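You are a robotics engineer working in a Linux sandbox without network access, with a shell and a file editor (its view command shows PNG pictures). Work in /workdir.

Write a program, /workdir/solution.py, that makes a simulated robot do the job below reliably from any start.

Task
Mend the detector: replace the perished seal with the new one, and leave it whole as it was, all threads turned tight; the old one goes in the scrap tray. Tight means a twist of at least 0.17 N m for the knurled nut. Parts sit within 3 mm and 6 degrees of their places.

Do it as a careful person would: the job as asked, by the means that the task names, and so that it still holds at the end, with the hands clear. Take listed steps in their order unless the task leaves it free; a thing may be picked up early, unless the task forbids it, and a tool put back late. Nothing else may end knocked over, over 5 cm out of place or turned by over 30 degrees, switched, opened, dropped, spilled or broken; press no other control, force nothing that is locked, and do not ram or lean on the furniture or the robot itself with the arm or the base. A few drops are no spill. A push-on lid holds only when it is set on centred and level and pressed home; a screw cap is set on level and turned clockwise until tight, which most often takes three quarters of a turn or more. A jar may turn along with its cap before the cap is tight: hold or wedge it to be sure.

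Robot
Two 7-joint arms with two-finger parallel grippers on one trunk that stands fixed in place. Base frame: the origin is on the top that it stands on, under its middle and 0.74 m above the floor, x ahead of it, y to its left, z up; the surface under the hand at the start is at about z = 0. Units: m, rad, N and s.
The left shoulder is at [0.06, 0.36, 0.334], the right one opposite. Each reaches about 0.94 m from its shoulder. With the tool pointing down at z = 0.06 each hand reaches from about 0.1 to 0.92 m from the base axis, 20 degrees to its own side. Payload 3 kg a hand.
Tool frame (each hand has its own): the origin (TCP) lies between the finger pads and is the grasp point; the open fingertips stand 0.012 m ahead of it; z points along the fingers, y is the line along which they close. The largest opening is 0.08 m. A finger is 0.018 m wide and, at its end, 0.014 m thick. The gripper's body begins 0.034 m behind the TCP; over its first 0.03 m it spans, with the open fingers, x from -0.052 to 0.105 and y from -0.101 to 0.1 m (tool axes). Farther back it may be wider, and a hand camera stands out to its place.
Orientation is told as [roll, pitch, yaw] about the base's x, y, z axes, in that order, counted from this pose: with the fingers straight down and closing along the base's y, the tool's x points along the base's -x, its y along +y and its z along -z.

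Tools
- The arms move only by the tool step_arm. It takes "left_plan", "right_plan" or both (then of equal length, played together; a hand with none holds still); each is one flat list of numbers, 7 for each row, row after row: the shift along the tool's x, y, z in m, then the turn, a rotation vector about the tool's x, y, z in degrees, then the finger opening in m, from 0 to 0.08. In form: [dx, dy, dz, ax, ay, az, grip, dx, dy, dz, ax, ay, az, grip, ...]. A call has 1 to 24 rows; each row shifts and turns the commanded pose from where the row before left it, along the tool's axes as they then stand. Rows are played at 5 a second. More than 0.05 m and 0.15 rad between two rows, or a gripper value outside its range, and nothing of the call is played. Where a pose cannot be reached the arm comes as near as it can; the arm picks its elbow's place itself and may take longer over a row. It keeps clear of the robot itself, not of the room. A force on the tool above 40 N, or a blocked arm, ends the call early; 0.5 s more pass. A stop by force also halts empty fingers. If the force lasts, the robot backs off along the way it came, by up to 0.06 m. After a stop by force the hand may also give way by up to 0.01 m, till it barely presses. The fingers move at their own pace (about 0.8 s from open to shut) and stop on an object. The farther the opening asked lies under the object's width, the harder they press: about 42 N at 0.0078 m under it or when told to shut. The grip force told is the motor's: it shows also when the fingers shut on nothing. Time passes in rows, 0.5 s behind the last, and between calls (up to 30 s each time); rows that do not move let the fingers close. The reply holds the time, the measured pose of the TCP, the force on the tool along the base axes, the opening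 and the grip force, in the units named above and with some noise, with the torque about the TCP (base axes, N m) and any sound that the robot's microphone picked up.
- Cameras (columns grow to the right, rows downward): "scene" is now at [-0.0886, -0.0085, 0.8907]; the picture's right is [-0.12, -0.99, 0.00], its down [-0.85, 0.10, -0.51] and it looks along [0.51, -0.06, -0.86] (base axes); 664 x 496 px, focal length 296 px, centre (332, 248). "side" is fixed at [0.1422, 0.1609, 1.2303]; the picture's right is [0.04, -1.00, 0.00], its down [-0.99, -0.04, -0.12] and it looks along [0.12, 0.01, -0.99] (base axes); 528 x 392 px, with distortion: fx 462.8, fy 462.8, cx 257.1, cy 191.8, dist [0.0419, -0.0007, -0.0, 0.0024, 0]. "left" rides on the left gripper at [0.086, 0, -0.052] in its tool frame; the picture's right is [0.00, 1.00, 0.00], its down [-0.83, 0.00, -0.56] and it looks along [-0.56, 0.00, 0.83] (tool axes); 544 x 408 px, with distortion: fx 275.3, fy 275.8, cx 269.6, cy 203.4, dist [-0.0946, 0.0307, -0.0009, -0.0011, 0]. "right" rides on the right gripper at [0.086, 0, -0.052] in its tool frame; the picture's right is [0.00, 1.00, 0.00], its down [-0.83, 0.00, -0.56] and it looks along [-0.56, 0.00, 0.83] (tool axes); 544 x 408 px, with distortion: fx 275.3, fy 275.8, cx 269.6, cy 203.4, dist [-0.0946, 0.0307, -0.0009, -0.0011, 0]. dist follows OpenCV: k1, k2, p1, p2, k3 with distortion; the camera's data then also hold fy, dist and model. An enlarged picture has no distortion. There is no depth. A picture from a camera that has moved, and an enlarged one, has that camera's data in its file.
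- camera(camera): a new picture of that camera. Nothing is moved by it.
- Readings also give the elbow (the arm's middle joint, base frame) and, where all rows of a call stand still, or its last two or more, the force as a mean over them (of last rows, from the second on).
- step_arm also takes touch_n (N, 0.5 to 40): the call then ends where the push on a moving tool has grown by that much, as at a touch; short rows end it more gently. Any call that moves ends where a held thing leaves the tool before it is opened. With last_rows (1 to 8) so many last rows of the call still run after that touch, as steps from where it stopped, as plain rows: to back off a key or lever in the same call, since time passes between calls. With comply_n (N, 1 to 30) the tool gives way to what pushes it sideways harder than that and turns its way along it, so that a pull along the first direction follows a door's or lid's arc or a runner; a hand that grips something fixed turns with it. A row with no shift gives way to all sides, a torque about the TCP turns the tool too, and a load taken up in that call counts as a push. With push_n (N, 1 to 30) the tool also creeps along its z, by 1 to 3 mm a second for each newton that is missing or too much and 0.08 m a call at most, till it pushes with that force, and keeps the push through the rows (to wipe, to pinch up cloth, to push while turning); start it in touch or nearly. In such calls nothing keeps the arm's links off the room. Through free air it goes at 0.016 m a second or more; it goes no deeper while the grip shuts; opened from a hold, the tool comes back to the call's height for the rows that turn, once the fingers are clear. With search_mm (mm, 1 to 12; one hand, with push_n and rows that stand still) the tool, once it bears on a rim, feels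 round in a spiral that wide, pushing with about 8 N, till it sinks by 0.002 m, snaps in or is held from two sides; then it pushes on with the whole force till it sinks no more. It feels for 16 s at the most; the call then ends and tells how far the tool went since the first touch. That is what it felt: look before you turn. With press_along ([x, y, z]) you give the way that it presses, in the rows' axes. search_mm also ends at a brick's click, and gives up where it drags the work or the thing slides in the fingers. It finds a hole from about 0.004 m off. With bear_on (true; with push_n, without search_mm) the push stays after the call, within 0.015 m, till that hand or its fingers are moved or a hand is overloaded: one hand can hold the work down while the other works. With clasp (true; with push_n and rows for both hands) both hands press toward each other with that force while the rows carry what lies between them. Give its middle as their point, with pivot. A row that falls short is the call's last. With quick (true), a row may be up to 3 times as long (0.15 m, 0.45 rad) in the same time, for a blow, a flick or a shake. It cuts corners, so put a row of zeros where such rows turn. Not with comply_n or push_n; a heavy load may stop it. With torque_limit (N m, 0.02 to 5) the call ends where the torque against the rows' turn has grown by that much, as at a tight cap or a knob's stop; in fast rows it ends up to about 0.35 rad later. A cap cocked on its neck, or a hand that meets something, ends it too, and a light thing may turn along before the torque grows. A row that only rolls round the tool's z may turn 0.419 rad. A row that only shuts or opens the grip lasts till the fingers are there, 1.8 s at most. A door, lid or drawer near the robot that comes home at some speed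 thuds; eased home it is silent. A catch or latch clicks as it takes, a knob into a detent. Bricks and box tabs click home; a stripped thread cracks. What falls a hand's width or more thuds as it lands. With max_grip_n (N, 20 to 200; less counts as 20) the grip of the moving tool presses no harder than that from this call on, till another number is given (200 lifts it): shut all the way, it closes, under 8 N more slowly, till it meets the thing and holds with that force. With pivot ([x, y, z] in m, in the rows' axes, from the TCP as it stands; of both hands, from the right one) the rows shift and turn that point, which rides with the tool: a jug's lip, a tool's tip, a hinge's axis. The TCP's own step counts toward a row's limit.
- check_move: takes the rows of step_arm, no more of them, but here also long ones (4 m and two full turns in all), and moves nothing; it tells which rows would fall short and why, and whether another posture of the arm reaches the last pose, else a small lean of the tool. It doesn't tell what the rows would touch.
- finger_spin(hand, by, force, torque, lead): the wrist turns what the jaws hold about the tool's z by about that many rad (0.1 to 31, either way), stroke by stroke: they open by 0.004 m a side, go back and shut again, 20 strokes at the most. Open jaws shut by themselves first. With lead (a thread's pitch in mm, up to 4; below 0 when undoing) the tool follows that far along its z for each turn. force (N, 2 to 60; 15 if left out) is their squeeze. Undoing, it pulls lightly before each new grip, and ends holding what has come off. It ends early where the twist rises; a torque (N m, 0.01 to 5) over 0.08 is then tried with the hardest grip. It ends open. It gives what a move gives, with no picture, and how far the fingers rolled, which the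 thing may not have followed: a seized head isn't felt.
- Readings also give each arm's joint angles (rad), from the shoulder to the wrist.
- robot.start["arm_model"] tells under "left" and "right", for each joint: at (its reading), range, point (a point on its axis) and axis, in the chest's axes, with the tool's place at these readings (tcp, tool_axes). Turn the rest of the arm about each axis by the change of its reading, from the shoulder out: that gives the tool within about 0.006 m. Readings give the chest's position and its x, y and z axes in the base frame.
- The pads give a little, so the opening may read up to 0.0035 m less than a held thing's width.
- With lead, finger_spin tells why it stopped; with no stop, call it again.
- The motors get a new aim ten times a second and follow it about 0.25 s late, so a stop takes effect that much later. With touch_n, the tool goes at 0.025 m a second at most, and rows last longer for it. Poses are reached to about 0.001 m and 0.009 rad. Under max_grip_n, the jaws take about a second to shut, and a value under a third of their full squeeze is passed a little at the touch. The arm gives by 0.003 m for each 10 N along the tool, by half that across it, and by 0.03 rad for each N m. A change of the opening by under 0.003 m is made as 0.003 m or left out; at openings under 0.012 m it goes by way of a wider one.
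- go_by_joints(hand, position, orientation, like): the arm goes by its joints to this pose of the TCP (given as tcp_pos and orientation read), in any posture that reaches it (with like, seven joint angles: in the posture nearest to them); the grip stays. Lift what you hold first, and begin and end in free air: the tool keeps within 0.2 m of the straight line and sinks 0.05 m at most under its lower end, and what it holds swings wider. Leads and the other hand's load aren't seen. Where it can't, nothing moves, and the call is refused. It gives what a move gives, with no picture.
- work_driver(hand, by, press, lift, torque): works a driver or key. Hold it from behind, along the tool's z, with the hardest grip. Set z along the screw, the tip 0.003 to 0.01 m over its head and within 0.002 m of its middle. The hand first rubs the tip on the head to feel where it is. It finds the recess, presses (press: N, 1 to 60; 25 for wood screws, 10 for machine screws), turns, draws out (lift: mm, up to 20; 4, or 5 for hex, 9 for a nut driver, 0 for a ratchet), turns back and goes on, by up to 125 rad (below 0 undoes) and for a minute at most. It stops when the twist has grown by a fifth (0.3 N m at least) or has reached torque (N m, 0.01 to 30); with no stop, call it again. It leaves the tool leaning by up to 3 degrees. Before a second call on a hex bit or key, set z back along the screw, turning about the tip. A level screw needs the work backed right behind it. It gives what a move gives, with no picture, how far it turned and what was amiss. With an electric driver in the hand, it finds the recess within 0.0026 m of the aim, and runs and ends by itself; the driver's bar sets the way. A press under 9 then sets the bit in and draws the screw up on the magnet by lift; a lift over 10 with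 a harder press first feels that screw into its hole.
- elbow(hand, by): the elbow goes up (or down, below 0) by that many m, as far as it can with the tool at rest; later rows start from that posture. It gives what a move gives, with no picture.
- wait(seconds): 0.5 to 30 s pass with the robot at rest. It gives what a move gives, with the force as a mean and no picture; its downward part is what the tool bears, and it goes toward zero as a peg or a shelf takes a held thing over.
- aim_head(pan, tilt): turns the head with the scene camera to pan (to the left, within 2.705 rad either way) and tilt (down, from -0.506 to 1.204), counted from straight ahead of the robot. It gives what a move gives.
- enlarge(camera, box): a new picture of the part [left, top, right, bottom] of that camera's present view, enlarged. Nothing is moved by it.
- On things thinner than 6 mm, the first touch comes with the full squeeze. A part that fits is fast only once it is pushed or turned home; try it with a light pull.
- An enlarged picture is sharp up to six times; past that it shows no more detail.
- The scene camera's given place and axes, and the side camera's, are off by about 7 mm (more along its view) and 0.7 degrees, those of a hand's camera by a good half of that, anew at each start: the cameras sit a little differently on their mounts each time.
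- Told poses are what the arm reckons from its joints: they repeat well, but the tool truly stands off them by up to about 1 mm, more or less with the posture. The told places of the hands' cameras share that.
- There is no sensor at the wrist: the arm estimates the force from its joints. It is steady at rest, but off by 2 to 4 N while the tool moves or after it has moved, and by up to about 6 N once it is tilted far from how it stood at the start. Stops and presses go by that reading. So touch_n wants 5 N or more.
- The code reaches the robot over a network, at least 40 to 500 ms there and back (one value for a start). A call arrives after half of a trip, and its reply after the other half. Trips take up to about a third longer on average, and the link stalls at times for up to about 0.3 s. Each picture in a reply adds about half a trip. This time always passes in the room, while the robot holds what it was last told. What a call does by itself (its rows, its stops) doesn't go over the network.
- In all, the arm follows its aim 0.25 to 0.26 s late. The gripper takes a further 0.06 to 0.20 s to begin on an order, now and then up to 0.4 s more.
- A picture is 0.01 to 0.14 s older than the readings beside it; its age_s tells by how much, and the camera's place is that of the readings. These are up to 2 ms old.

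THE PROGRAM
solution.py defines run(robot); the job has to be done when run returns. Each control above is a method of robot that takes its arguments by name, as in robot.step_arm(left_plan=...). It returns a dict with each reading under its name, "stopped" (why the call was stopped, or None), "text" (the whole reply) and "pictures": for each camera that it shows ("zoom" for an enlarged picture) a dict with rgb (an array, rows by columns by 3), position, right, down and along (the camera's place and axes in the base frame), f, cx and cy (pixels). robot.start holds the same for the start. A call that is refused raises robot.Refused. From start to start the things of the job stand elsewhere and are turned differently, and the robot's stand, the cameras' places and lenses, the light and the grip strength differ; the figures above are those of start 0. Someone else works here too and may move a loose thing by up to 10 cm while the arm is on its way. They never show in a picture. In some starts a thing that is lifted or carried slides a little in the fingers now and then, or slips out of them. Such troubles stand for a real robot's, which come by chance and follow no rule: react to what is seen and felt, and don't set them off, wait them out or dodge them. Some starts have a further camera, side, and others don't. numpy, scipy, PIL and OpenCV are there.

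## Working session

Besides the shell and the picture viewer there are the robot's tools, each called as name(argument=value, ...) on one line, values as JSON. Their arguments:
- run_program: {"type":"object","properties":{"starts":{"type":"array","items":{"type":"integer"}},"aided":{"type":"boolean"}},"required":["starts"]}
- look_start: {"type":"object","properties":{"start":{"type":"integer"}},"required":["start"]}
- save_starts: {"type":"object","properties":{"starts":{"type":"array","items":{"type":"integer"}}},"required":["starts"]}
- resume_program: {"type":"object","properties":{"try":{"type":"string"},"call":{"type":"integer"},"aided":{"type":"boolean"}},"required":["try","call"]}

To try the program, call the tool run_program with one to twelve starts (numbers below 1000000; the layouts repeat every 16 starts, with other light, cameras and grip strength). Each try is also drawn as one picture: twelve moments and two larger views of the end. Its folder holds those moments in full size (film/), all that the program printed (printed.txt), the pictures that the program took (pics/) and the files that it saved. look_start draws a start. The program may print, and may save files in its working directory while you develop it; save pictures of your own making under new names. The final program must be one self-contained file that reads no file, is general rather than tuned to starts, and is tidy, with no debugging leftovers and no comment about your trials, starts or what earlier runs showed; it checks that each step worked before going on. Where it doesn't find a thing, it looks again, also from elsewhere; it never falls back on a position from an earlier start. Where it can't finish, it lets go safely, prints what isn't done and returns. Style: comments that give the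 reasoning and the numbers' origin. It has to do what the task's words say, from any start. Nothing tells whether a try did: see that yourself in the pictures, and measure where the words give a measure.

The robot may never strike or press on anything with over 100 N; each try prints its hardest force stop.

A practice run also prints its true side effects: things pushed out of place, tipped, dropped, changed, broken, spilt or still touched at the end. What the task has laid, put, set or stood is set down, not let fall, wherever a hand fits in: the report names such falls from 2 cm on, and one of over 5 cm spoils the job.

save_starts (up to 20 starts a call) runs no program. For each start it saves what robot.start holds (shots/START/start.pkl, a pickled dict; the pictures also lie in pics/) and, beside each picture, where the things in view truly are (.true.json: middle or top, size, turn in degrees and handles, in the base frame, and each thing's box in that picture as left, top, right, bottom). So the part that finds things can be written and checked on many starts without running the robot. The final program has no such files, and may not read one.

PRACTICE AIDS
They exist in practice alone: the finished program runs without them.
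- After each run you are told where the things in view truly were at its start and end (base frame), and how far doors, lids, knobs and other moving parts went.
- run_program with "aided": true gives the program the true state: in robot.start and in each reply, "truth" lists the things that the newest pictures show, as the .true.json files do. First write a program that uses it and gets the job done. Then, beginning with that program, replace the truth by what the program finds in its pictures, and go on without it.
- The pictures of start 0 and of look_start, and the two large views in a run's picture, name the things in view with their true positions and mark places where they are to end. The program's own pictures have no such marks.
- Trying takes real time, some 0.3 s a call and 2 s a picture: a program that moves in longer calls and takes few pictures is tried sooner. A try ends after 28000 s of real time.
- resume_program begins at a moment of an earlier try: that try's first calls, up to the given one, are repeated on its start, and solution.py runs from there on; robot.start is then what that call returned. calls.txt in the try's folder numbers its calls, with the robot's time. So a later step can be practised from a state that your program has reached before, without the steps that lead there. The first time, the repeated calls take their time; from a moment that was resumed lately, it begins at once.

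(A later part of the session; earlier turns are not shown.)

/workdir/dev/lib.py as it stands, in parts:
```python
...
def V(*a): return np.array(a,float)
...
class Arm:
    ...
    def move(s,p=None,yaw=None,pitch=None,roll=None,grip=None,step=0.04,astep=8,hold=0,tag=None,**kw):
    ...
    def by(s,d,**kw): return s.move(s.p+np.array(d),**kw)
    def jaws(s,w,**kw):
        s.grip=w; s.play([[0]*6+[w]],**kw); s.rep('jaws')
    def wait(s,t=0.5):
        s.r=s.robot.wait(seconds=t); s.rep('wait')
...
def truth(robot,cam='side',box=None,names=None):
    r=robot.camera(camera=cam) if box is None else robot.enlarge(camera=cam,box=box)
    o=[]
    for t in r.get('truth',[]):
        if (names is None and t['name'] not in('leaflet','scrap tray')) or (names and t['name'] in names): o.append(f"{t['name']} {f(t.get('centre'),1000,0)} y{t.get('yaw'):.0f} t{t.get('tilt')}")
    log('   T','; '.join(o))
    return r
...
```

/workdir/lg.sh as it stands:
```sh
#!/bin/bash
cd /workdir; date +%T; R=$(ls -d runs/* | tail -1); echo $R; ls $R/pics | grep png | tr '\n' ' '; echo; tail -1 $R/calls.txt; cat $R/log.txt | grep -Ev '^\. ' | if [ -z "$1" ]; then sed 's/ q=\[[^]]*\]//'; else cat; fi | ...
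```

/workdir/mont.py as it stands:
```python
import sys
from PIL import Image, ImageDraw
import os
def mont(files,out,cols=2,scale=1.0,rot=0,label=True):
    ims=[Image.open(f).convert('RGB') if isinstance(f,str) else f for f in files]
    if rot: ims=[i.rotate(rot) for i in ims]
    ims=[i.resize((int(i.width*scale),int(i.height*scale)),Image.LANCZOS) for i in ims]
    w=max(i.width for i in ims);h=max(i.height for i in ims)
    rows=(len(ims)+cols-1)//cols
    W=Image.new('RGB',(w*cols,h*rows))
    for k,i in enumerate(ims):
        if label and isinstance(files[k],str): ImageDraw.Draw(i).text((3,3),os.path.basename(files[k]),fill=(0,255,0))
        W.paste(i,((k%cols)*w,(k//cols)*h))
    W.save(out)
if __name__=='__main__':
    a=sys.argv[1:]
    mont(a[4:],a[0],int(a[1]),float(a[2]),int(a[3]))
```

run_program(starts=[0], aided=true)

```text
start 0: the program ran to its end; ended at 57 s after 52 calls; force stops 0; side effects: fob seal is still touched; picture: runs/017_start0/film.png
truly, at the start (base frame, m): detector float middle [0.335, 0.14, 0.073], turned -90.0 degrees; seal middle [0.379, -0.017, 0.006], turned -127.0 degrees; sight tube middle [0.335, 0.14, 0.094], turned -90.0 degrees; vent head middle [0.335, 0.14, 0.164], turned -90.0 degrees; knurled nut middle [0.335, 0.181, 0.163], turned -90.0 degrees; knurled nut middle [0.335, 0.099, 0.163], turned -90.0 degrees; perished seal middle [0.335, 0.14, 0.048], turned -90.0 degrees; scrap tray top [0.459, -0.23, 0.004], turned -122.0 degrees; scrap tray middle [0.459, -0.23, 0.011], turned -122.0 degrees; leaflet middle [0.572, 0.515, 0.133], turned -81.0 degrees
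truly, at the end (base frame, m): detector float middle [0.335, 0.14, 0.073], turned -90.0 degrees; seal middle [0.382, -0.02, 0.046], turned -132.0 degrees; sight tube middle [0.335, 0.14, 0.094], turned -90.0 degrees; vent head middle [0.335, 0.14, 0.164], turned -90.0 degrees; knurled nut middle [0.335, 0.181, 0.163], turned -90.0 degrees; knurled nut middle [0.335, 0.099, 0.163], turned -90.0 degrees; perished seal middle [0.335, 0.14, 0.048], turned -90.0 degrees; scrap tray top [0.459, -0.23, 0.004], turned -122.0 degrees; scrap tray middle [0.459, -0.23, 0.011], turned -122.0 degrees; leaflet middle [0.572, 0.515, 0.133], turned -81.0 degrees
```

```bash
cd /workdir; ./lg.sh | sed 's/ M=\[[^]]*\]//; s/ a=\[[^]]*\]//; s/ e=\[[^]]*\]//' | grep -v '^wait'; P=$(ls -d runs/* | tail -1)/pics; python3 mont.py /tmp/a.png 4 0.6 0 $(ls $P/*zoom.png 2>/dev/null)
```

```text
12:30:24
runs/017_start0
000_left.png 000_right.png 000_scene.png 000_side.png 006_zoom.png 008_zoom.png 012_right.png 017_zoom.png 019_zoom.png 022_right.png 027_zoom.png 030_zoom.png 033_right.png 038_zoom.png 040_zoom.png 044_right.png 048_zoom.png 051_zoom.png 054_right.png 061_zoom.png 
52 56.9 s enlarge
grip t=8.3 p=[378.5 -17.9 14.4] F=[-1.5 -0.8 0.3] w=49.4 gf=1.7  
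lift t=10.8 p=[379.7 -17.2 26.4] F=[-1.2 0.0 -1.4] w=49.0 gf=0.2  
   T seal [380 -18 6] y-129 t0
jaws t=12.0 p=[379.7 -17.2 26.4] F=[-1.0 -0.1 -1.4] w=65.9 gf=0.1  
grip t=17.1 p=[379.5 -18.0 14.0] F=[-0.6 0.3 0.6] w=45.4 gf=1.1  
lift t=19.6 p=[380.3 -18.2 26.3] F=[-0.7 0.3 -1.6] w=45.1 gf=0.9  
   T seal [381 -19 11] y-131 t0
jaws t=20.8 p=[380.3 -18.2 26.2] F=[-0.6 0.3 -1.4] w=66.2 gf=0.1  
grip t=26.0 p=[381.2 -19.0 14.1] F=[-1.1 -0.1 -0.7] w=38.6 gf=2.4  
lift t=28.6 p=[381.6 -19.1 26.1] F=[0.9 1.2 -1.5] w=38.6 gf=2.4  
   T seal [381 -19 18] y-132 t0
jaws t=29.9 p=[381.6 -19.1 26.0] F=[0.2 1.7 -1.3] w=65.4 gf=0.0  
grip t=35.0 p=[381.1 -19.5 14.4] F=[0.4 0.9 2.6] w=34.6 gf=3.4  
lift t=37.5 p=[381.3 -19.3 26.1] F=[-0.5 -0.2 -0.6] w=34.6 gf=4.4  
   T seal [382 -20 18] y-135 t0
jaws t=38.9 p=[381.2 -19.3 26.1] F=[-0.4 -0.3 -0.5] w=66.6 gf=0.1  
grip t=44.0 p=[382.4 -20.6 14.8] F=[-0.5 -1.2 4.3] w=28.6 gf=10.7  
lift t=46.5 p=[382.6 -20.2 26.0] F=[-0.1 1.1 -1.3] w=28.5 gf=10.7  
   T seal [382 -21 17] y-134 t0
jaws t=47.9 p=[382.6 -20.2 26.0] F=[-0.2 1.1 -1.2] w=65.4 gf=0.0  
jaws t=54.2 p=[381.6 3.0 13.6] F=[0.4 0.6 0.0] w=6.2 gf=42.2  
lift t=56.8 p=[381.1 2.8 53.6] F=[0.6 0.4 -1.7] w=6.2 gf=42.4  
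   T seal [382 -20 46] y-132 t1
```

View /tmp/a.png

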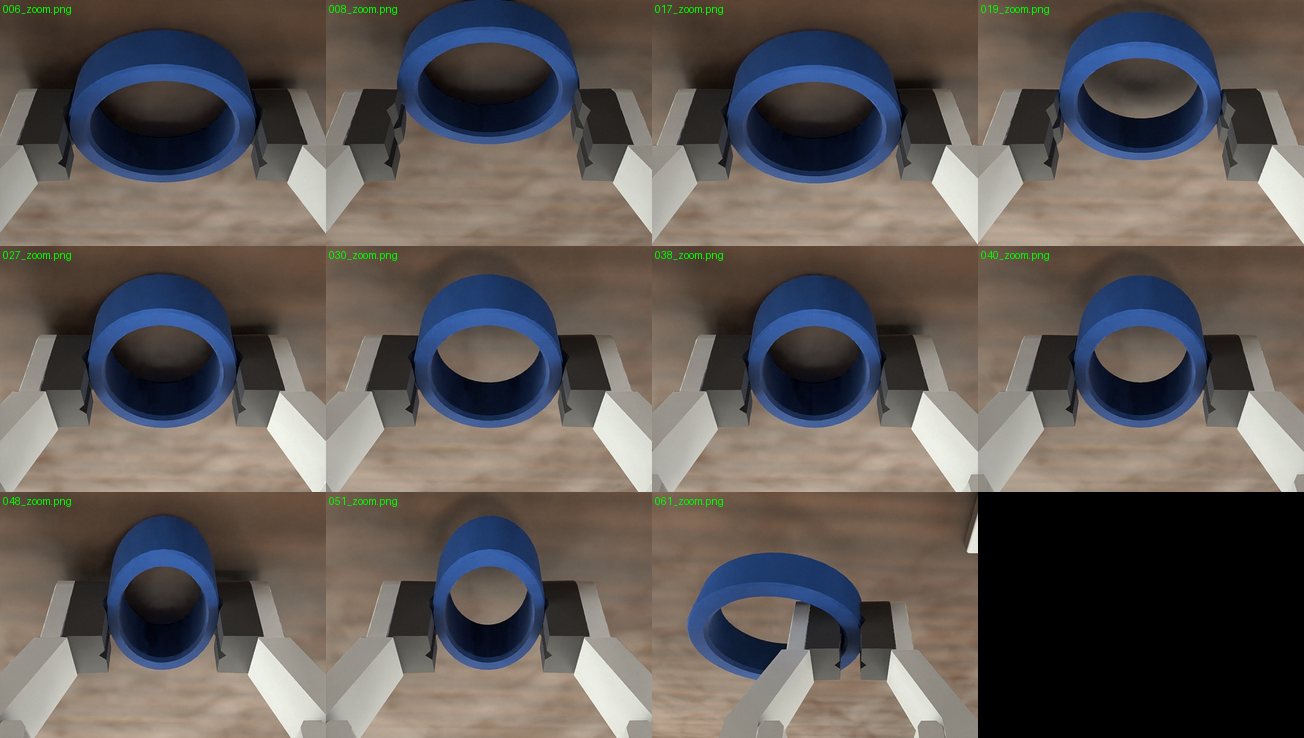

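```bash
cd /workdir; ls; cat dev/lib.py; cat mk.sh lg.sh; ls dev; ls tries 2>/dev/null | head -50
```

```text
dev
lg.sh
mk.sh
mont.py
pics
runs
shots
show_truth.py
solution.py
start0
import numpy as np, json, pickle
from scipy.spatial.transform import Rotation as Rot
R0=np.diag([-1.,1,-1])
LOG=open('log.txt','w')
def log(*a):
    print(*a,file=LOG,flush=True)
def ori(a): return Rot.from_euler('xyz',a,degrees=True).as_matrix()@R0
def V(*a): return np.array(a,float)
np.set_printoptions(precision=4,suppress=True,linewidth=200)
def f(v,k=1,d=1): return '['+' '.join(f'{x*k:.{d}f}' for x in v)+']'
class Arm:
    def __init__(s,robot,h,grip=0.08):
        s.robot=robot; s.h=h; s.r=robot.start; s.grip=grip
        if h+'_tcp_pos' not in s.r: s.r=robot.wait(seconds=0.5)
        s.sync()
    def meas(s):
        p=np.array(s.r[s.h+'_tcp_pos']); a=np.degrees(s.r[s.h+'_orientation'])
        sg=1 if s.h=='right' else -1
        az=np.degrees(np.arctan2(p[1]+sg*0.36,p[0]-0.06))
        g=az-sg*np.degrees(s.r[s.h+'_joint angles'][6])
        a[2]+=360*np.round((g-a[2])/360)
        return p,a
    def sync(s): s.p,s.a=s.meas()
    def rep(s,tag='',quiet=False):
        r=s.r;h=s.h
        extra=[l[:90] for l in r['text'].split('\n') if not any(l.startswith(k) for k in ('time_s','left_','right_','chest','head pan','left joints','right joints','stops so','stopped'))]
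        p,a=s.meas()
        log(('. ' if quiet and not extra and not r['stopped'] else '')+f"{tag} t={r['time_s']} p={f(p,1000)} a={f(a)} e={f(p-s.p,1000)} F={f(r[h+'_force'])} M={f(r[h+'_moment'],1,2)} w={r[h+'_grip_width']*1000:.1f} gf={r[h+'_grip_force']} q={f(r[h+'_joint angles'],1,2)}", (r['stopped'] or '')[:95], extra or '')
    def rows(s,p,a,grip,step=0.04,astep=8):
        n=int(max(np.linalg.norm(p-s.p)/step,np.linalg.norm(a-s.a)/astep))+1
        rows=[]
        for i in range(n):
            Ra=ori(s.a+(a-s.a)*i/n); Rb=ori(s.a+(a-s.a)*(i+1)/n)
            rows.append(list(Ra.T@(p-s.p)/n)+list(Rot.from_matrix(Ra.T@Rb).as_rotvec(degrees=True))+[grip])
        return rows
    def play(s,rows,**kw):
        for i in range(0,len(rows),24):
            s.r=s.robot.step_arm(**{s.h+'_plan':[float(x) for row in rows[i:i+24] for x in row]},**kw)
            if s.r['stopped'] or 'out of reach' in s.r['text']: break
    def check(s,kw):
        if 'out of reach' in s.r['text'] or (s.r['stopped'] and not ('touch_n' in kw or 'torque_limit' in kw)): raise SystemError('abort')
        if s.r['stopped']:
            if 'measured one' in s.r['stopped']: s.sync()
            else: s.p=s.meas()[0]
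    def move(s,p=None,yaw=None,pitch=None,roll=None,grip=None,step=0.04,astep=8,hold=0,tag=None,**kw):
        p=s.p if p is None else np.array(p,float); a=s.a.copy()
        for i,v in enumerate((roll,pitch,yaw)):
            if v is not None: a[i]=v
        if grip is not None: s.grip=grip
        s.play(s.rows(p,a,s.grip,step,astep)+[[0]*6+[s.grip]]*hold,**kw)
        s.p,s.a=p,a
        s.rep(tag or 'move',tag is None); s.check(kw)
        return s.r
    def by(s,d,**kw): return s.move(s.p+np.array(d),**kw)
    def jaws(s,w,**kw):
        s.grip=w; s.play([[0]*6+[w]],**kw); s.rep('jaws')
    def wait(s,t=0.5):
        s.r=s.robot.wait(seconds=t); s.rep('wait')
    def call(s,name,**kw):
        s.r=getattr(s.robot,name)(hand=s.h,**kw); s.rep(name); s.sync()
def truth(robot,cam='side',box=None,names=None):
    r=robot.camera(camera=cam) if box is None else robot.enlarge(camera=cam,box=box)
    o=[]
    for t in r.get('truth',[]):
        if (names is None and t['name'] not in('leaflet','scrap tray')) or (names and t['name'] in names): o.append(f"{t['name']} {f(t.get('centre'),1000,0)} y{t.get('yaw'):.0f} t{t.get('tilt')}")
    log('   T','; '.join(o))
    return r
def roll_rows(deg,w,per=24):
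    n=int(np.ceil(abs(deg)/per))
    return [[0,0,0,0,0,-deg/n,w]]*n
def roll(A,deg,w,per=24,pre=None,post=None,tag='roll',**kw):
    rows=([[0]*6+[pre]] if pre is not None else [])+roll_rows(deg,w,per)+([[0]*6+[post]] if post is not None else [])
    A.play(rows,**kw); A.a=A.a+V(0,0,deg); A.grip=w if post is None else post
    A.rep(tag); A.check(kw)
    if A.r['stopped']: A.a[2]=A.meas()[1][2]
def put(A,p,z0,opening,yaw=None,up=0.22):
    A.move(V(p[0],p[1],max(up,A.p[2])),yaw=yaw,roll=0,pitch=0)
    A.move(V(p[0],p[1],z0+0.006))
    A.move(V(p[0],p[1],z0-0.008),touch_n=5,step=0.0012,tag='touch')
    A.jaws(opening); A.move(V(p[0],p[1],up))
def proj(pic,P):
    d=np.array(P)-pic['position']; x=d@pic['right']/(d@pic['along']); y=d@pic['down']/(d@pic['along'])
    k=pic.get('dist',np.zeros(5)); r2=x*x+y*y; g=1+k[0]*r2+k[1]*r2*r2
    return pic['cx']+pic['f']*x*g, pic['cy']+pic.get('fy',pic['f'])*y*g
def zoom(robot,cam,P,size,names=()):
    pic=robot.camera(camera=cam)['pictures'][cam]
    u,v=proj(pic,P); h=size/2*pic['f']/np.linalg.norm(P-pic['position']); H,W=pic['rgb'].shape[:2]; w=h*W/H
    u=np.clip(u,w,W-w); v=np.clip(v,h,H-h)
    return truth(robot,cam,[int(u-w),int(v-h),int(u+w),int(v+h)],names=names)
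#!/bin/bash
cat /workdir/dev/lib.py "$1" > /workdir/solution.py
#!/bin/bash
cd /workdir; date +%T; R=$(ls -d runs/* | tail -1); echo $R; ls $R/pics | grep png | tr '\n' ' '; echo; tail -1 $R/calls.txt; cat $R/log.txt | grep -Ev '^\. ' | if [ -z "$1" ]; then sed 's/ q=\[[^]]*\]//'; else cat; fi | head -60
e1.py
e10.py
e2.py
e3.py
e4.py
e5.py
e6.py
e7.py
e8.py
e9.py
kin.py
lay.py
lib.py
reach.py
```

View /workdir/start0/pics/000_scene.png

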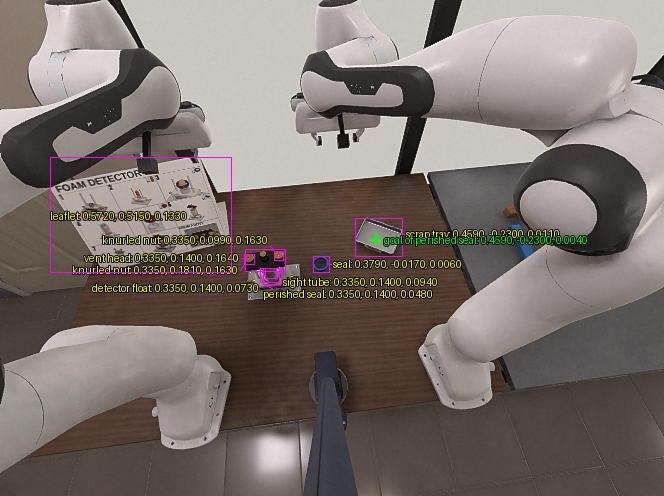

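```bash
cd /workdir; ls runs; for i in 5 6 7 8 9 10; do echo "--- e$i"; cat dev/e$i.py; done; cat dev/kin.py dev/lay.py; cat mont.py; ls pics
```

```text
002_start0
003_start0
004_start0
005_start0
006_start0
007_start0
008_start0
009_start0
010_start0
011_start0
012_start0
013_start0
014_start0
015_start0
016_start0
017_start0
--- e5
def run(robot):
    A=Arm(robot,'right',0.07)
    A.move(V(0.335,0.14,0.15),yaw=90)
    A.move(V(0.335,0.14,0.128),step=0.003,touch_n=6,tag='down')
    A.jaws(0.045)
    A.by([0,0,0.008],step=0.001,hold=2,tag='lift')
    truth(robot,'right')
    A.by([0,0,0.06],step=0.01,tag='lift')
    A.by([0,0,0.07])
    truth(robot,'right')
    put(A,(0.17,-0.08),0.074,0.07,up=0.26)
    truth(robot,'right')
    A.move(V(0.335,0.14,0.21),yaw=90)
    zoom(robot,'right',V(0.335,0.14,0.07),0.12,None)
    A.move(V(0.335,0.14,0.20),yaw=0)
    zoom(robot,'right',V(0.335,0.14,0.07),0.12)
    zoom(robot,'scene',V(0.335,0.14,0.23),0.25)
    A.move(V(0.27,0.14,0.16),yaw=0,pitch=-30)
    zoom(robot,'right',V(0.335,0.14,0.1),0.16)
    A.move(V(0.335,0.14,0.23),yaw=0,pitch=0)
    A.move(V(0.335,0.14,0.21),yaw=90)
--- e6
def run(robot):
    A=Arm(robot,'right'); L=Arm(robot,'left')
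    A.move(V(0.48,-0.15,0.42),yaw=0,grip=0.054)
    L.move(V(0.45,0.30,0.50),yaw=-90,pitch=-56)
    L.move(V(0.48,0.20,0.49))
    L.wait()
    P=V(0.48,-0.15,0.47)
    r=zoom(robot,'left',P,0.2); A.wait(); 
    r=zoom(robot,'left',P-V(0,0,0.04),0.08)
    A.move(yaw=90); A.wait()
    r=zoom(robot,'left',P,0.2)
    r=zoom(robot,'left',P-V(0,0,0.04),0.08)
    A.move(yaw=35); A.wait()
    r=zoom(robot,'left',P-V(0,0,0.04),0.08)
    robot.enlarge(camera='right',box=[130,270,260,368])
--- e7
def run(robot):
    A=Arm(robot,'right',0.062)
    C=V(0.335,0.14,0)
    A.move(C+V(-0.021,0,0.21),yaw=180,pitch=30)
    A.move(C+V(-0.021,0,0.10),step=0.02)
    truth(robot,'right',names=['perished seal','detector float'])
    A.move(C+V(-0.021,0,0.063),step=0.004,touch_n=5,tag='down')
    A.move(C+V(-0.021,0,0.050),step=0.001,touch_n=5,tag='down')
    A.by([0,0,0.001],hold=2,tag='up')
    A.by([0.012,0,0],step=0.001,touch_n=5,tag='fwd')
    A.by([-0.001,0,0],hold=2,tag='back')
    truth(robot,'right',names=['perished seal','detector float'])
    A.jaws(0.048)
    truth(robot,'right',names=['perished seal','detector float'])
    A.by([0,0,0.010],step=0.001,hold=2,tag='lift')
    truth(robot,'right',names=['perished seal','detector float'])
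    A.by([0,0,0.07],step=0.005,tag='lift')
    truth(robot,'right',names=['perished seal','detector float'])
    A.by([-0.06,0,0],tag='out')
    A.wait(5)
    truth(robot,'right',names=['perished seal','detector float'])
--- e8
def run(robot):
    A=Arm(robot,'right',0.068)
    C=V(0.335,0.14,0); N=['perished seal','detector float']
    D=np.radians(134); d=V(np.cos(D),np.sin(D),0)
    A.move(V(0.37,0.08,0.24),yaw=20)
    A.move(C-0.011*d+V(0,0,0.22),yaw=-46,pitch=67,tag='tilt')
    A.move(C-0.011*d+V(0,0,0.195),hold=2,tag='above')
    truth(robot,'right',names=N)
    A.move(C-0.011*d+V(0,0,0.062),step=0.005,touch_n=6,tag='down')
    A.move(C-0.011*d+V(0,0,0.050),step=0.001,touch_n=5,tag='down')
    A.by([0,0,0.001],hold=2,tag='up')
    A.by(d*0.012,step=0.001,touch_n=5,tag='fwd')
    A.by(-0.002*d,hold=2,tag='back')
    truth(robot,'right',names=N)
    A.jaws(0.047)
    truth(robot,'right',names=N)
    for k in range(3): A.by([0,0,0.004],step=0.001,hold=2,tag='lift')
    truth(robot,'right',names=N)
    A.move(V(*A.p[:2],0.20),step=0.01,tag='lift')
    A.wait(3)
    truth(robot,'right',names=N)
    zoom(robot,'scene',A.p,0.2)
--- e9
def run(robot):
    A=Arm(robot,'right',0.047)
    N=['perished seal']
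    A.move(V(*A.p[:2],0.0565),step=0.003); A.jaws(0.064); A.wait(1); 
    truth(robot,'right',names=N)
    A.jaws(0.049)
    try:
      A.by([0,0,0.03],step=0.01,tag='lift')
      for k in range(12):
        A.by([0,0,0.004],step=0.002,tag='lift')
        if k%2: truth(robot,'right',names=N,box=[160,240,380,405])
    except SystemError: pass
    truth(robot,'right',names=N,box=[160,240,380,405])
    A.wait(1)
    truth(robot,'right',names=N)
    A.jaws(0.066)
    A.move(V(*A.p[:2],0.21),step=0.01)
    A.move(V(0.379,-0.017,0.2),pitch=0,roll=0,yaw=0)
    N=['seal']
    A.move(V(0.379,-0.017,0.014),grip=0.07); A.jaws(0.048)
    for k in range(3):
        A.by([0,0,0.04],step=0.01,tag='lift')
        truth(robot,'right',names=N,box=[160,240,380,405])
    A.jaws(0.044); A.by([0,0,0.04],tag='lift')
    truth(robot,'right',names=N,box=[160,240,380,405])
--- e10
def run(robot):
    A=Arm(robot,'right',0.07)
    N=['seal']; B=[150,230,390,408]
    c=V(0.379,-0.017,0)
    A.move(c+V(0,0,0.2),pitch=0,roll=0,yaw=0)
    for w in (0.049,0.045,0.040,0.034,0.026):
        A.move(grip=0.066); A.move(c+V(0,0,0.0135),step=0.02)
        A.move(grip=w,hold=5,tag='grip')
        robot.enlarge(camera='right',box=B)
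        try:
            A.by([0,0,0.012],step=0.004,hold=5,tag='lift')
        except SystemError: pass
        r=truth(robot,'right',names=N,box=B)
        A.jaws(0.066); A.wait(0.5)
        r=robot.camera(camera='right')
        c[:2]=[t for t in r['truth'] if t['name']=='seal'][0]['centre'][:2]
    A.by([0,0,0.03])
    A.move(c+V(0,0.024,0.04),grip=0.022)
    A.move(c+V(0,0.024,0.0135),step=0.005)
    A.jaws(0.0)
    A.by([0,0,0.04],step=0.01,hold=5,tag='lift')
    truth(robot,'right',names=N,box=[100,200,380,408])
import numpy as np, pickle
from scipy.spatial.transform import Rotation as Rot
d=pickle.load(open('/workdir/shots/0/start.pkl','rb'))
M=d['arm_model']; CH=np.array(d['chest position'])
R0=np.diag([-1.,1,-1])
def fk(h,q,full=False):
    m=M[h]; R=np.eye(3); t=np.zeros(3); pts=[];axs=[]
    for i in range(7):
        a=np.array(m['axis'][i]);a/=np.linalg.norm(a); p=np.array(m['point'][i])
        pts.append(R@p+t+CH); axs.append(R@a)
        Ri=Rot.from_rotvec(a*(q[i]-m['at'][i])).as_matrix()
        t=t+R@(p-Ri@p); R=R@Ri
    p=R@np.array(m['tcp'])+t+CH; Rt=R@np.array(m['tool_axes']).T
    return (p,Rt,np.array(pts),np.array(axs)) if full else (p,Rt)
def ik(h,p,R,q0,it=100,null=0.0):
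    q=np.array(q0,float); rng=np.array(M[h]['range'])
    for _ in range(it):
        pc,Rc,pts,axs=fk(h,q,True)
        e=np.r_[p-pc,Rot.from_matrix(R@Rc.T).as_rotvec()*0.3]
        if np.abs(e).max()<1e-4: break
        J=np.vstack([np.cross(axs,pc-pts).T,axs.T*0.3])
        dq=J.T@np.linalg.solve(J@J.T+1e-4*np.eye(6),e)
        dq*=min(1,0.3/np.abs(dq).max())
        q=np.clip(q+dq,rng[:,0],rng[:,1])
    return q,np.abs(e).max()
def ori(r,p,y): return Rot.from_euler('xyz',[r,p,y],degrees=True).as_matrix()@R0
if __name__=='__main__':
    print(fk('right',[0.716,0.211,0.314,2.271,-0.108,0.67,-0.459]))
    print(fk('right',[-0.08,0.459,1.126,2.238,-0.611,0.792,-3.442]))
import json,glob,numpy as np
def layout(s):
    o={}
    for f in glob.glob(f'/workdir/shots/{s}/pics/*.true.json'):
        for t in json.load(open(f))['things']:
            o[t['name']]=(np.array(t.get('centre',t.get('top')))[:2],t['yaw'])
    return o
import sys
from PIL import Image, ImageDraw
import os
def mont(files,out,cols=2,scale=1.0,rot=0,label=True):
    ims=[Image.open(f).convert('RGB') if isinstance(f,str) else f for f in files]
    if rot: ims=[i.rotate(rot) for i in ims]
    ims=[i.resize((int(i.width*scale),int(i.height*scale)),Image.LANCZOS) for i in ims]
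    w=max(i.width for i in ims);h=max(i.height for i in ims)
    rows=(len(ims)+cols-1)//cols
    W=Image.new('RGB',(w*cols,h*rows))
    for k,i in enumerate(ims):
        if label and isinstance(files[k],str): ImageDraw.Draw(i).text((3,3),os.path.basename(files[k]),fill=(0,255,0))
        W.paste(i,((k%cols)*w,(k//cols)*h))
    W.save(out)
if __name__=='__main__':
    a=sys.argv[1:]
    mont(a[4:],a[0],int(a[1]),float(a[2]),int(a[3]))
```

```bash
cd /workdir; for r in runs/*; do echo $r $(ls $r/pics | grep png | tr '\n' ' '); done; cat shots/0/pics/*scene*.true.json | head -c 3000
```

```text
runs/002_start0 000_left.png 000_right.png 000_scene.png 000_side.png 002_left.png 003_zoom.png 004_zoom.png 005_zoom.png 006_zoom.png 010_scene.png 011_zoom.png 012_zoom.png 013_zoom.png 014_zoom.png 015_zoom.png 018_left.png 022_left.png 023_zoom.png
runs/003_start0 000_left.png 000_right.png 000_scene.png 000_side.png 005_right.png 008_right.png 011_right.png 014_right.png 015_zoom.png
runs/004_start0 000_left.png 000_right.png 000_scene.png 000_side.png 013_right.png 024_right.png 035_right.png 046_right.png 057_right.png
runs/005_start0 064_right.png 072_right.png 073_zoom.png
runs/006_start0 080_right.png 102_right.png 111_right.png 117_right.png 125_right.png 127_right.png
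runs/007_start0
runs/008_start0 085_right.png 088_right.png 091_right.png 114_right.png 122_right.png 128_right.png 134_right.png 137_right.png
runs/009_start0 138_right.png 143_right.png 146_right.png 153_right.png 155_right.png 156_zoom.png 159_right.png 160_zoom.png 161_scene.png 162_zoom.png 164_right.png 165_zoom.png
runs/010_start0 000_left.png 000_right.png 000_scene.png 000_side.png 006_left.png 007_zoom.png 009_left.png 010_zoom.png 014_left.png 015_zoom.png 016_left.png 017_zoom.png 020_left.png 021_zoom.png 023_zoom.png
runs/011_start0 172_right.png 179_right.png 181_right.png
runs/012_start0 174_right.png 182_right.png 184_right.png 189_right.png
runs/013_start0 190_right.png 192_zoom.png 194_zoom.png
runs/014_start0 191_right.png 198_zoom.png 200_right.png
runs/015_start0 191_right.png 195_right.png 200_zoom.png 203_zoom.png 206_zoom.png 210_zoom.png 212_zoom.png 214_right.png 221_zoom.png 223_zoom.png 226_zoom.png 229_zoom.png
runs/016_start0 000_left.png 000_right.png 000_scene.png 000_side.png 006_zoom.png 011_zoom.png 016_zoom.png
runs/017_start0 000_left.png 000_right.png 000_scene.png 000_side.png 006_zoom.png 008_zoom.png 012_right.png 017_zoom.png 019_zoom.png 022_right.png 027_zoom.png 030_zoom.png 033_right.png 038_zoom.png 040_zoom.png 044_right.png 048_zoom.png 051_zoom.png 054_right.png 061_zoom.png
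{"time_s": 0.0, "things": [{"name": "detector float", "centre": [0.335, 0.14, 0.073], "size": [0.03, 0.03, 0.062], "yaw": -90.0, "tilt": 0, "foot_top_z": [0.042, 0.104], "box": [265, 268, 276, 278]}, {"name": "seal", "centre": [0.379, -0.017, 0.006], "size": [0.054, 0.054, 0.012], "yaw": -127.0, "tilt": 0, "foot_top_z": [0.0, 0.012], "box": [313, 256, 329, 272]}, {"name": "sight tube", "centre": [0.335, 0.14, 0.094], "size": [0.05, 0.05, 0.08], "yaw": -90.0, "tilt": 0, "foot_top_z": [0.054, 0.134], "box": [260, 268, 279, 282]}, {"name": "vent head", "centre": [0.335, 0.14, 0.164], "size": [0.108, 0.052, 0.042], "yaw": -90.0, "tilt": 0, "foot_top_z": [0.143, 0.185], "box": [245, 249, 285, 271]}, {"name": "knurled nut", "centre": [0.335, 0.181, 0.163], "size": [0.025, 0.025, 0.016], "yaw": -90.0, "tilt": 0, "foot_top_z": [0.155, 0.171], "box": [244, 254, 254, 264]}, {"name": "knurled nut", "centre": [0.335, 0.099, 0.163], "size": [0.025, 0.025, 0.016], "yaw": -90.0, "tilt": 0, "foot_top_z": [0.155, 0.171], "box": [274, 251, 283, 260]}, {"name": "perished seal", "centre": [0.335, 0.14, 0.048], "size": [0.054, 0.054, 0.012], "yaw": -90.0, "tilt": 0, "foot_top_z": [0.042, 0.054], "box": [263, 268, 281, 284]}, {"name": "scrap tray", "top": [0.459, -0.23, 0.004], "size": [0.134, 0.104], "yaw": -122.0}, {"name": "scrap tray", "centre": [0.459, -0.23, 0.011], "size": [0.14, 0.11, 0.022], "yaw": -122.0, "tilt": 0, "foot_top_z": [0.0, 0.022], "box": [355, 218, 402, 256]}, {"name": "leaflet", "centre": [0.572, 0.515, 0.133], "size": [0.42, 0.193, 0.265], "yaw": -81.0, "tilt": 0, "foot_top_z": [0.0, 0.265], "box": [50, 157, 231, 272]}]}ls: cannot access 'runs/007_start0/pics': No such file or directory
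```

```bash
cd /workdir; R=runs/009_start0/pics; python3 mont.py /tmp/m.png 3 0.9 0 $R/156_zoom.png $R/160_zoom.png $R/165_zoom.png runs/002_start0/pics/011_zoom.png runs/002_start0/pics/023_zoom.png runs/002_start0/pics/003_zoom.png
```

```text
(no output)
```

View /tmp/m.png

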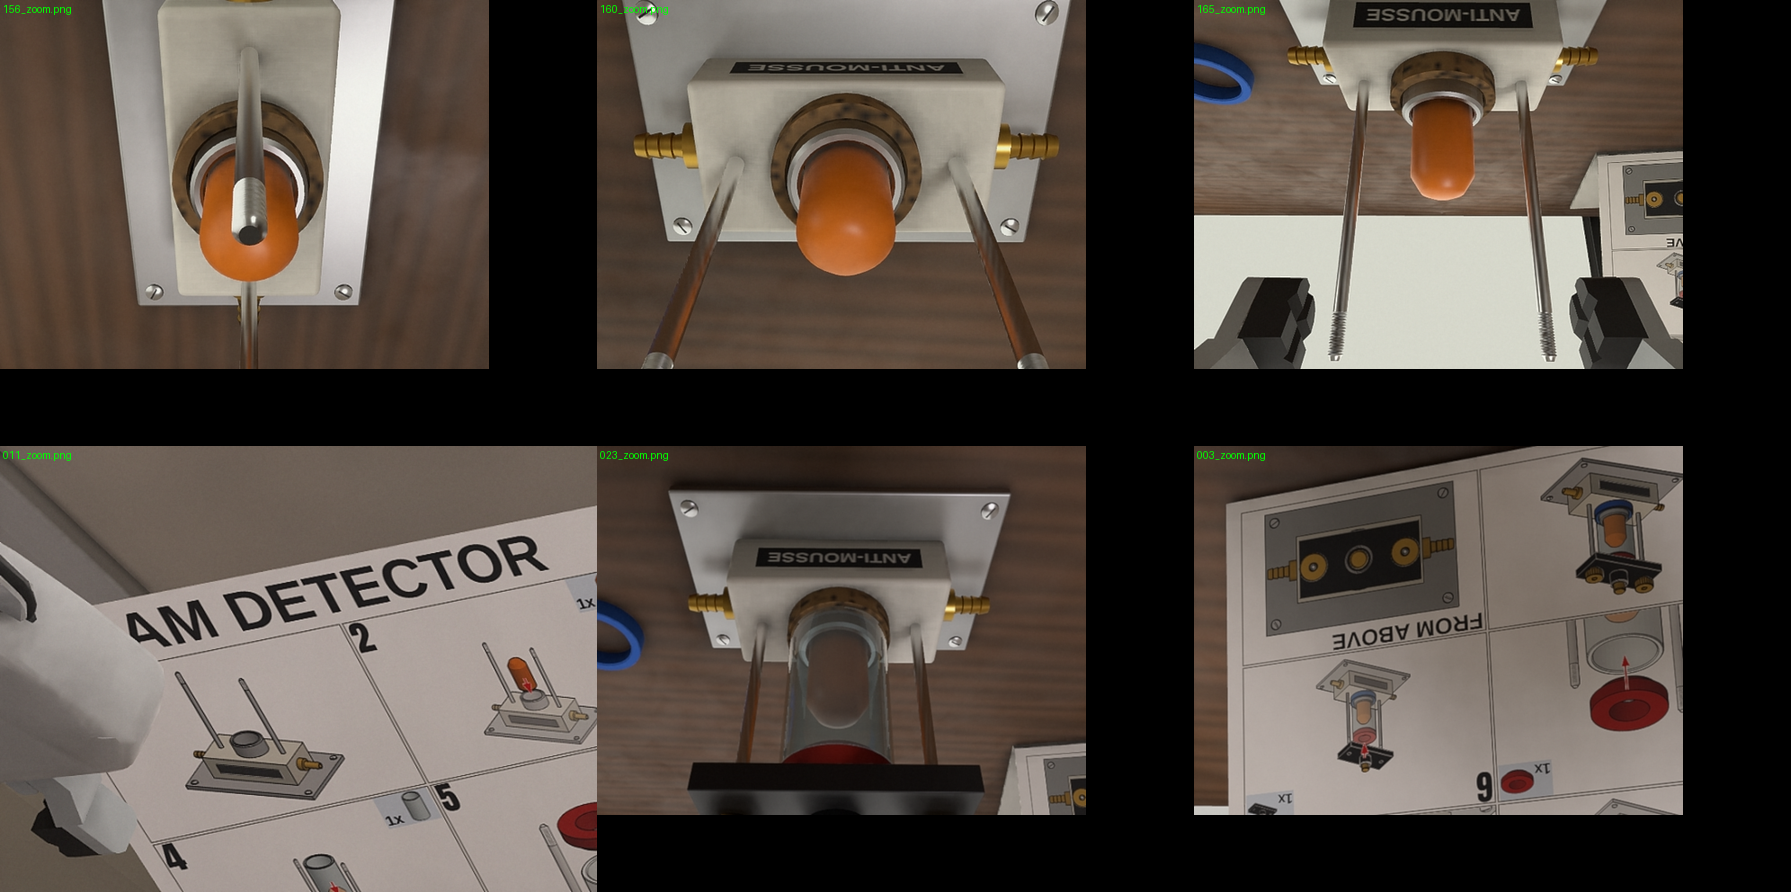

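```bash
cd /workdir; cat > dev/e11.py <<'E'
def run(robot):
    A=Arm(robot,'right',0.056)
    C=V(0.335,0.14,0); N=['perished seal','detector float']
    for yaw in (115,122,129,58):
        A.move(C+V(0,0,0.20),yaw=yaw)
        A.move(C+V(0,0,0.145),step=0.01,hold=1)
        A.move(C+V(0,0,0.068),step=0.003,touch_n=6,tag=f'down{yaw}')
        A.wait()
        A.move(C+V(0,0,0.20),step=0.02)
    truth(robot,'right',names=N)
    D=np.radians(128); d=V(np.cos(D),np.sin(D),0)
    A.move(V(0.37,0.08,0.24),yaw=20,grip=0.068)
    A.move(C-0.012*d+V(0,0,0.22),yaw=-52,pitch=74,tag='tilt')
    A.move(C-0.012*d+V(0,0,0.195),hold=2,tag='above')
    A.move(C-0.012*d+V(0,0,0.062),step=0.005,touch_n=6,tag='down')
    A.move(C-0.012*d+V(0,0,0.050),step=0.001,touch_n=5,tag='down')
    A.by([0,0,0.001],hold=2,tag='up')
    A.by(d*0.012,step=0.001,touch_n=5,tag='fwd')
    A.by(-0.002*d,hold=2,tag='back')
    truth(robot,'right',names=N)
    A.jaws(0.036)
    A.by([0,0,0.036],step=0.004,tag='lift')
    truth(robot,'right',names=N)
    for k in range(6):
        A.by([0,0,0.005],step=0.002,tag='lift')
        if k%2: truth(robot,'right',names=N,box=[160,240,380,405])
    A.move(V(*A.p[:2],0.20),step=0.01,tag='lift')
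    A.wait(3)
    truth(robot,'right',names=N,box=[160,240,380,405])
E
./mk.sh dev/e11.py
```

```text
(no output)
```

resume_program(try="009_start0", call=134, aided=true)

```text
start 0: the program ran to its end; ended at 354 s after 49 calls; force stops 0; side effects: fob seal old is still touched; picture: runs/018_start0/film.png
truly, at the start (base frame, m): detector float middle [0.335, 0.14, 0.073], turned -90.0 degrees; seal middle [0.379, -0.017, 0.006], turned -127.0 degrees; sight tube middle [0.335, 0.14, 0.094], turned -90.0 degrees; vent head middle [0.335, 0.14, 0.164], turned -90.0 degrees; knurled nut middle [0.335, 0.181, 0.163], turned -90.0 degrees; knurled nut middle [0.335, 0.099, 0.163], turned -90.0 degrees; perished seal middle [0.335, 0.14, 0.048], turned -90.0 degrees; scrap tray top [0.459, -0.23, 0.004], turned -122.0 degrees; scrap tray middle [0.459, -0.23, 0.011], turned -122.0 degrees; leaflet middle [0.572, 0.515, 0.133], turned -81.0 degrees
truly, at the end (base frame, m): detector float middle [0.335, 0.14, 0.073], turned -90.0 degrees; seal middle [0.379, -0.017, 0.006], turned -127.0 degrees; sight tube middle [0.171, -0.079, 0.04], turned -90.0 degrees; top gasket middle [0.171, -0.079, 0.082], turned -90.0 degrees; vent head middle [0.346, -0.13, 0.021], turned -90.0 degrees; knurled nut middle [0.251, -0.111, 0.008], turned -75.0 degrees; knurled nut middle [0.25, -0.05, 0.008], turned -164.0 degrees; perished seal middle [0.334, 0.141, 0.19], turned -97.0 degrees; scrap tray top [0.459, -0.23, 0.004], turned -122.0 degrees; scrap tray middle [0.459, -0.23, 0.011], turned -122.0 degrees
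```

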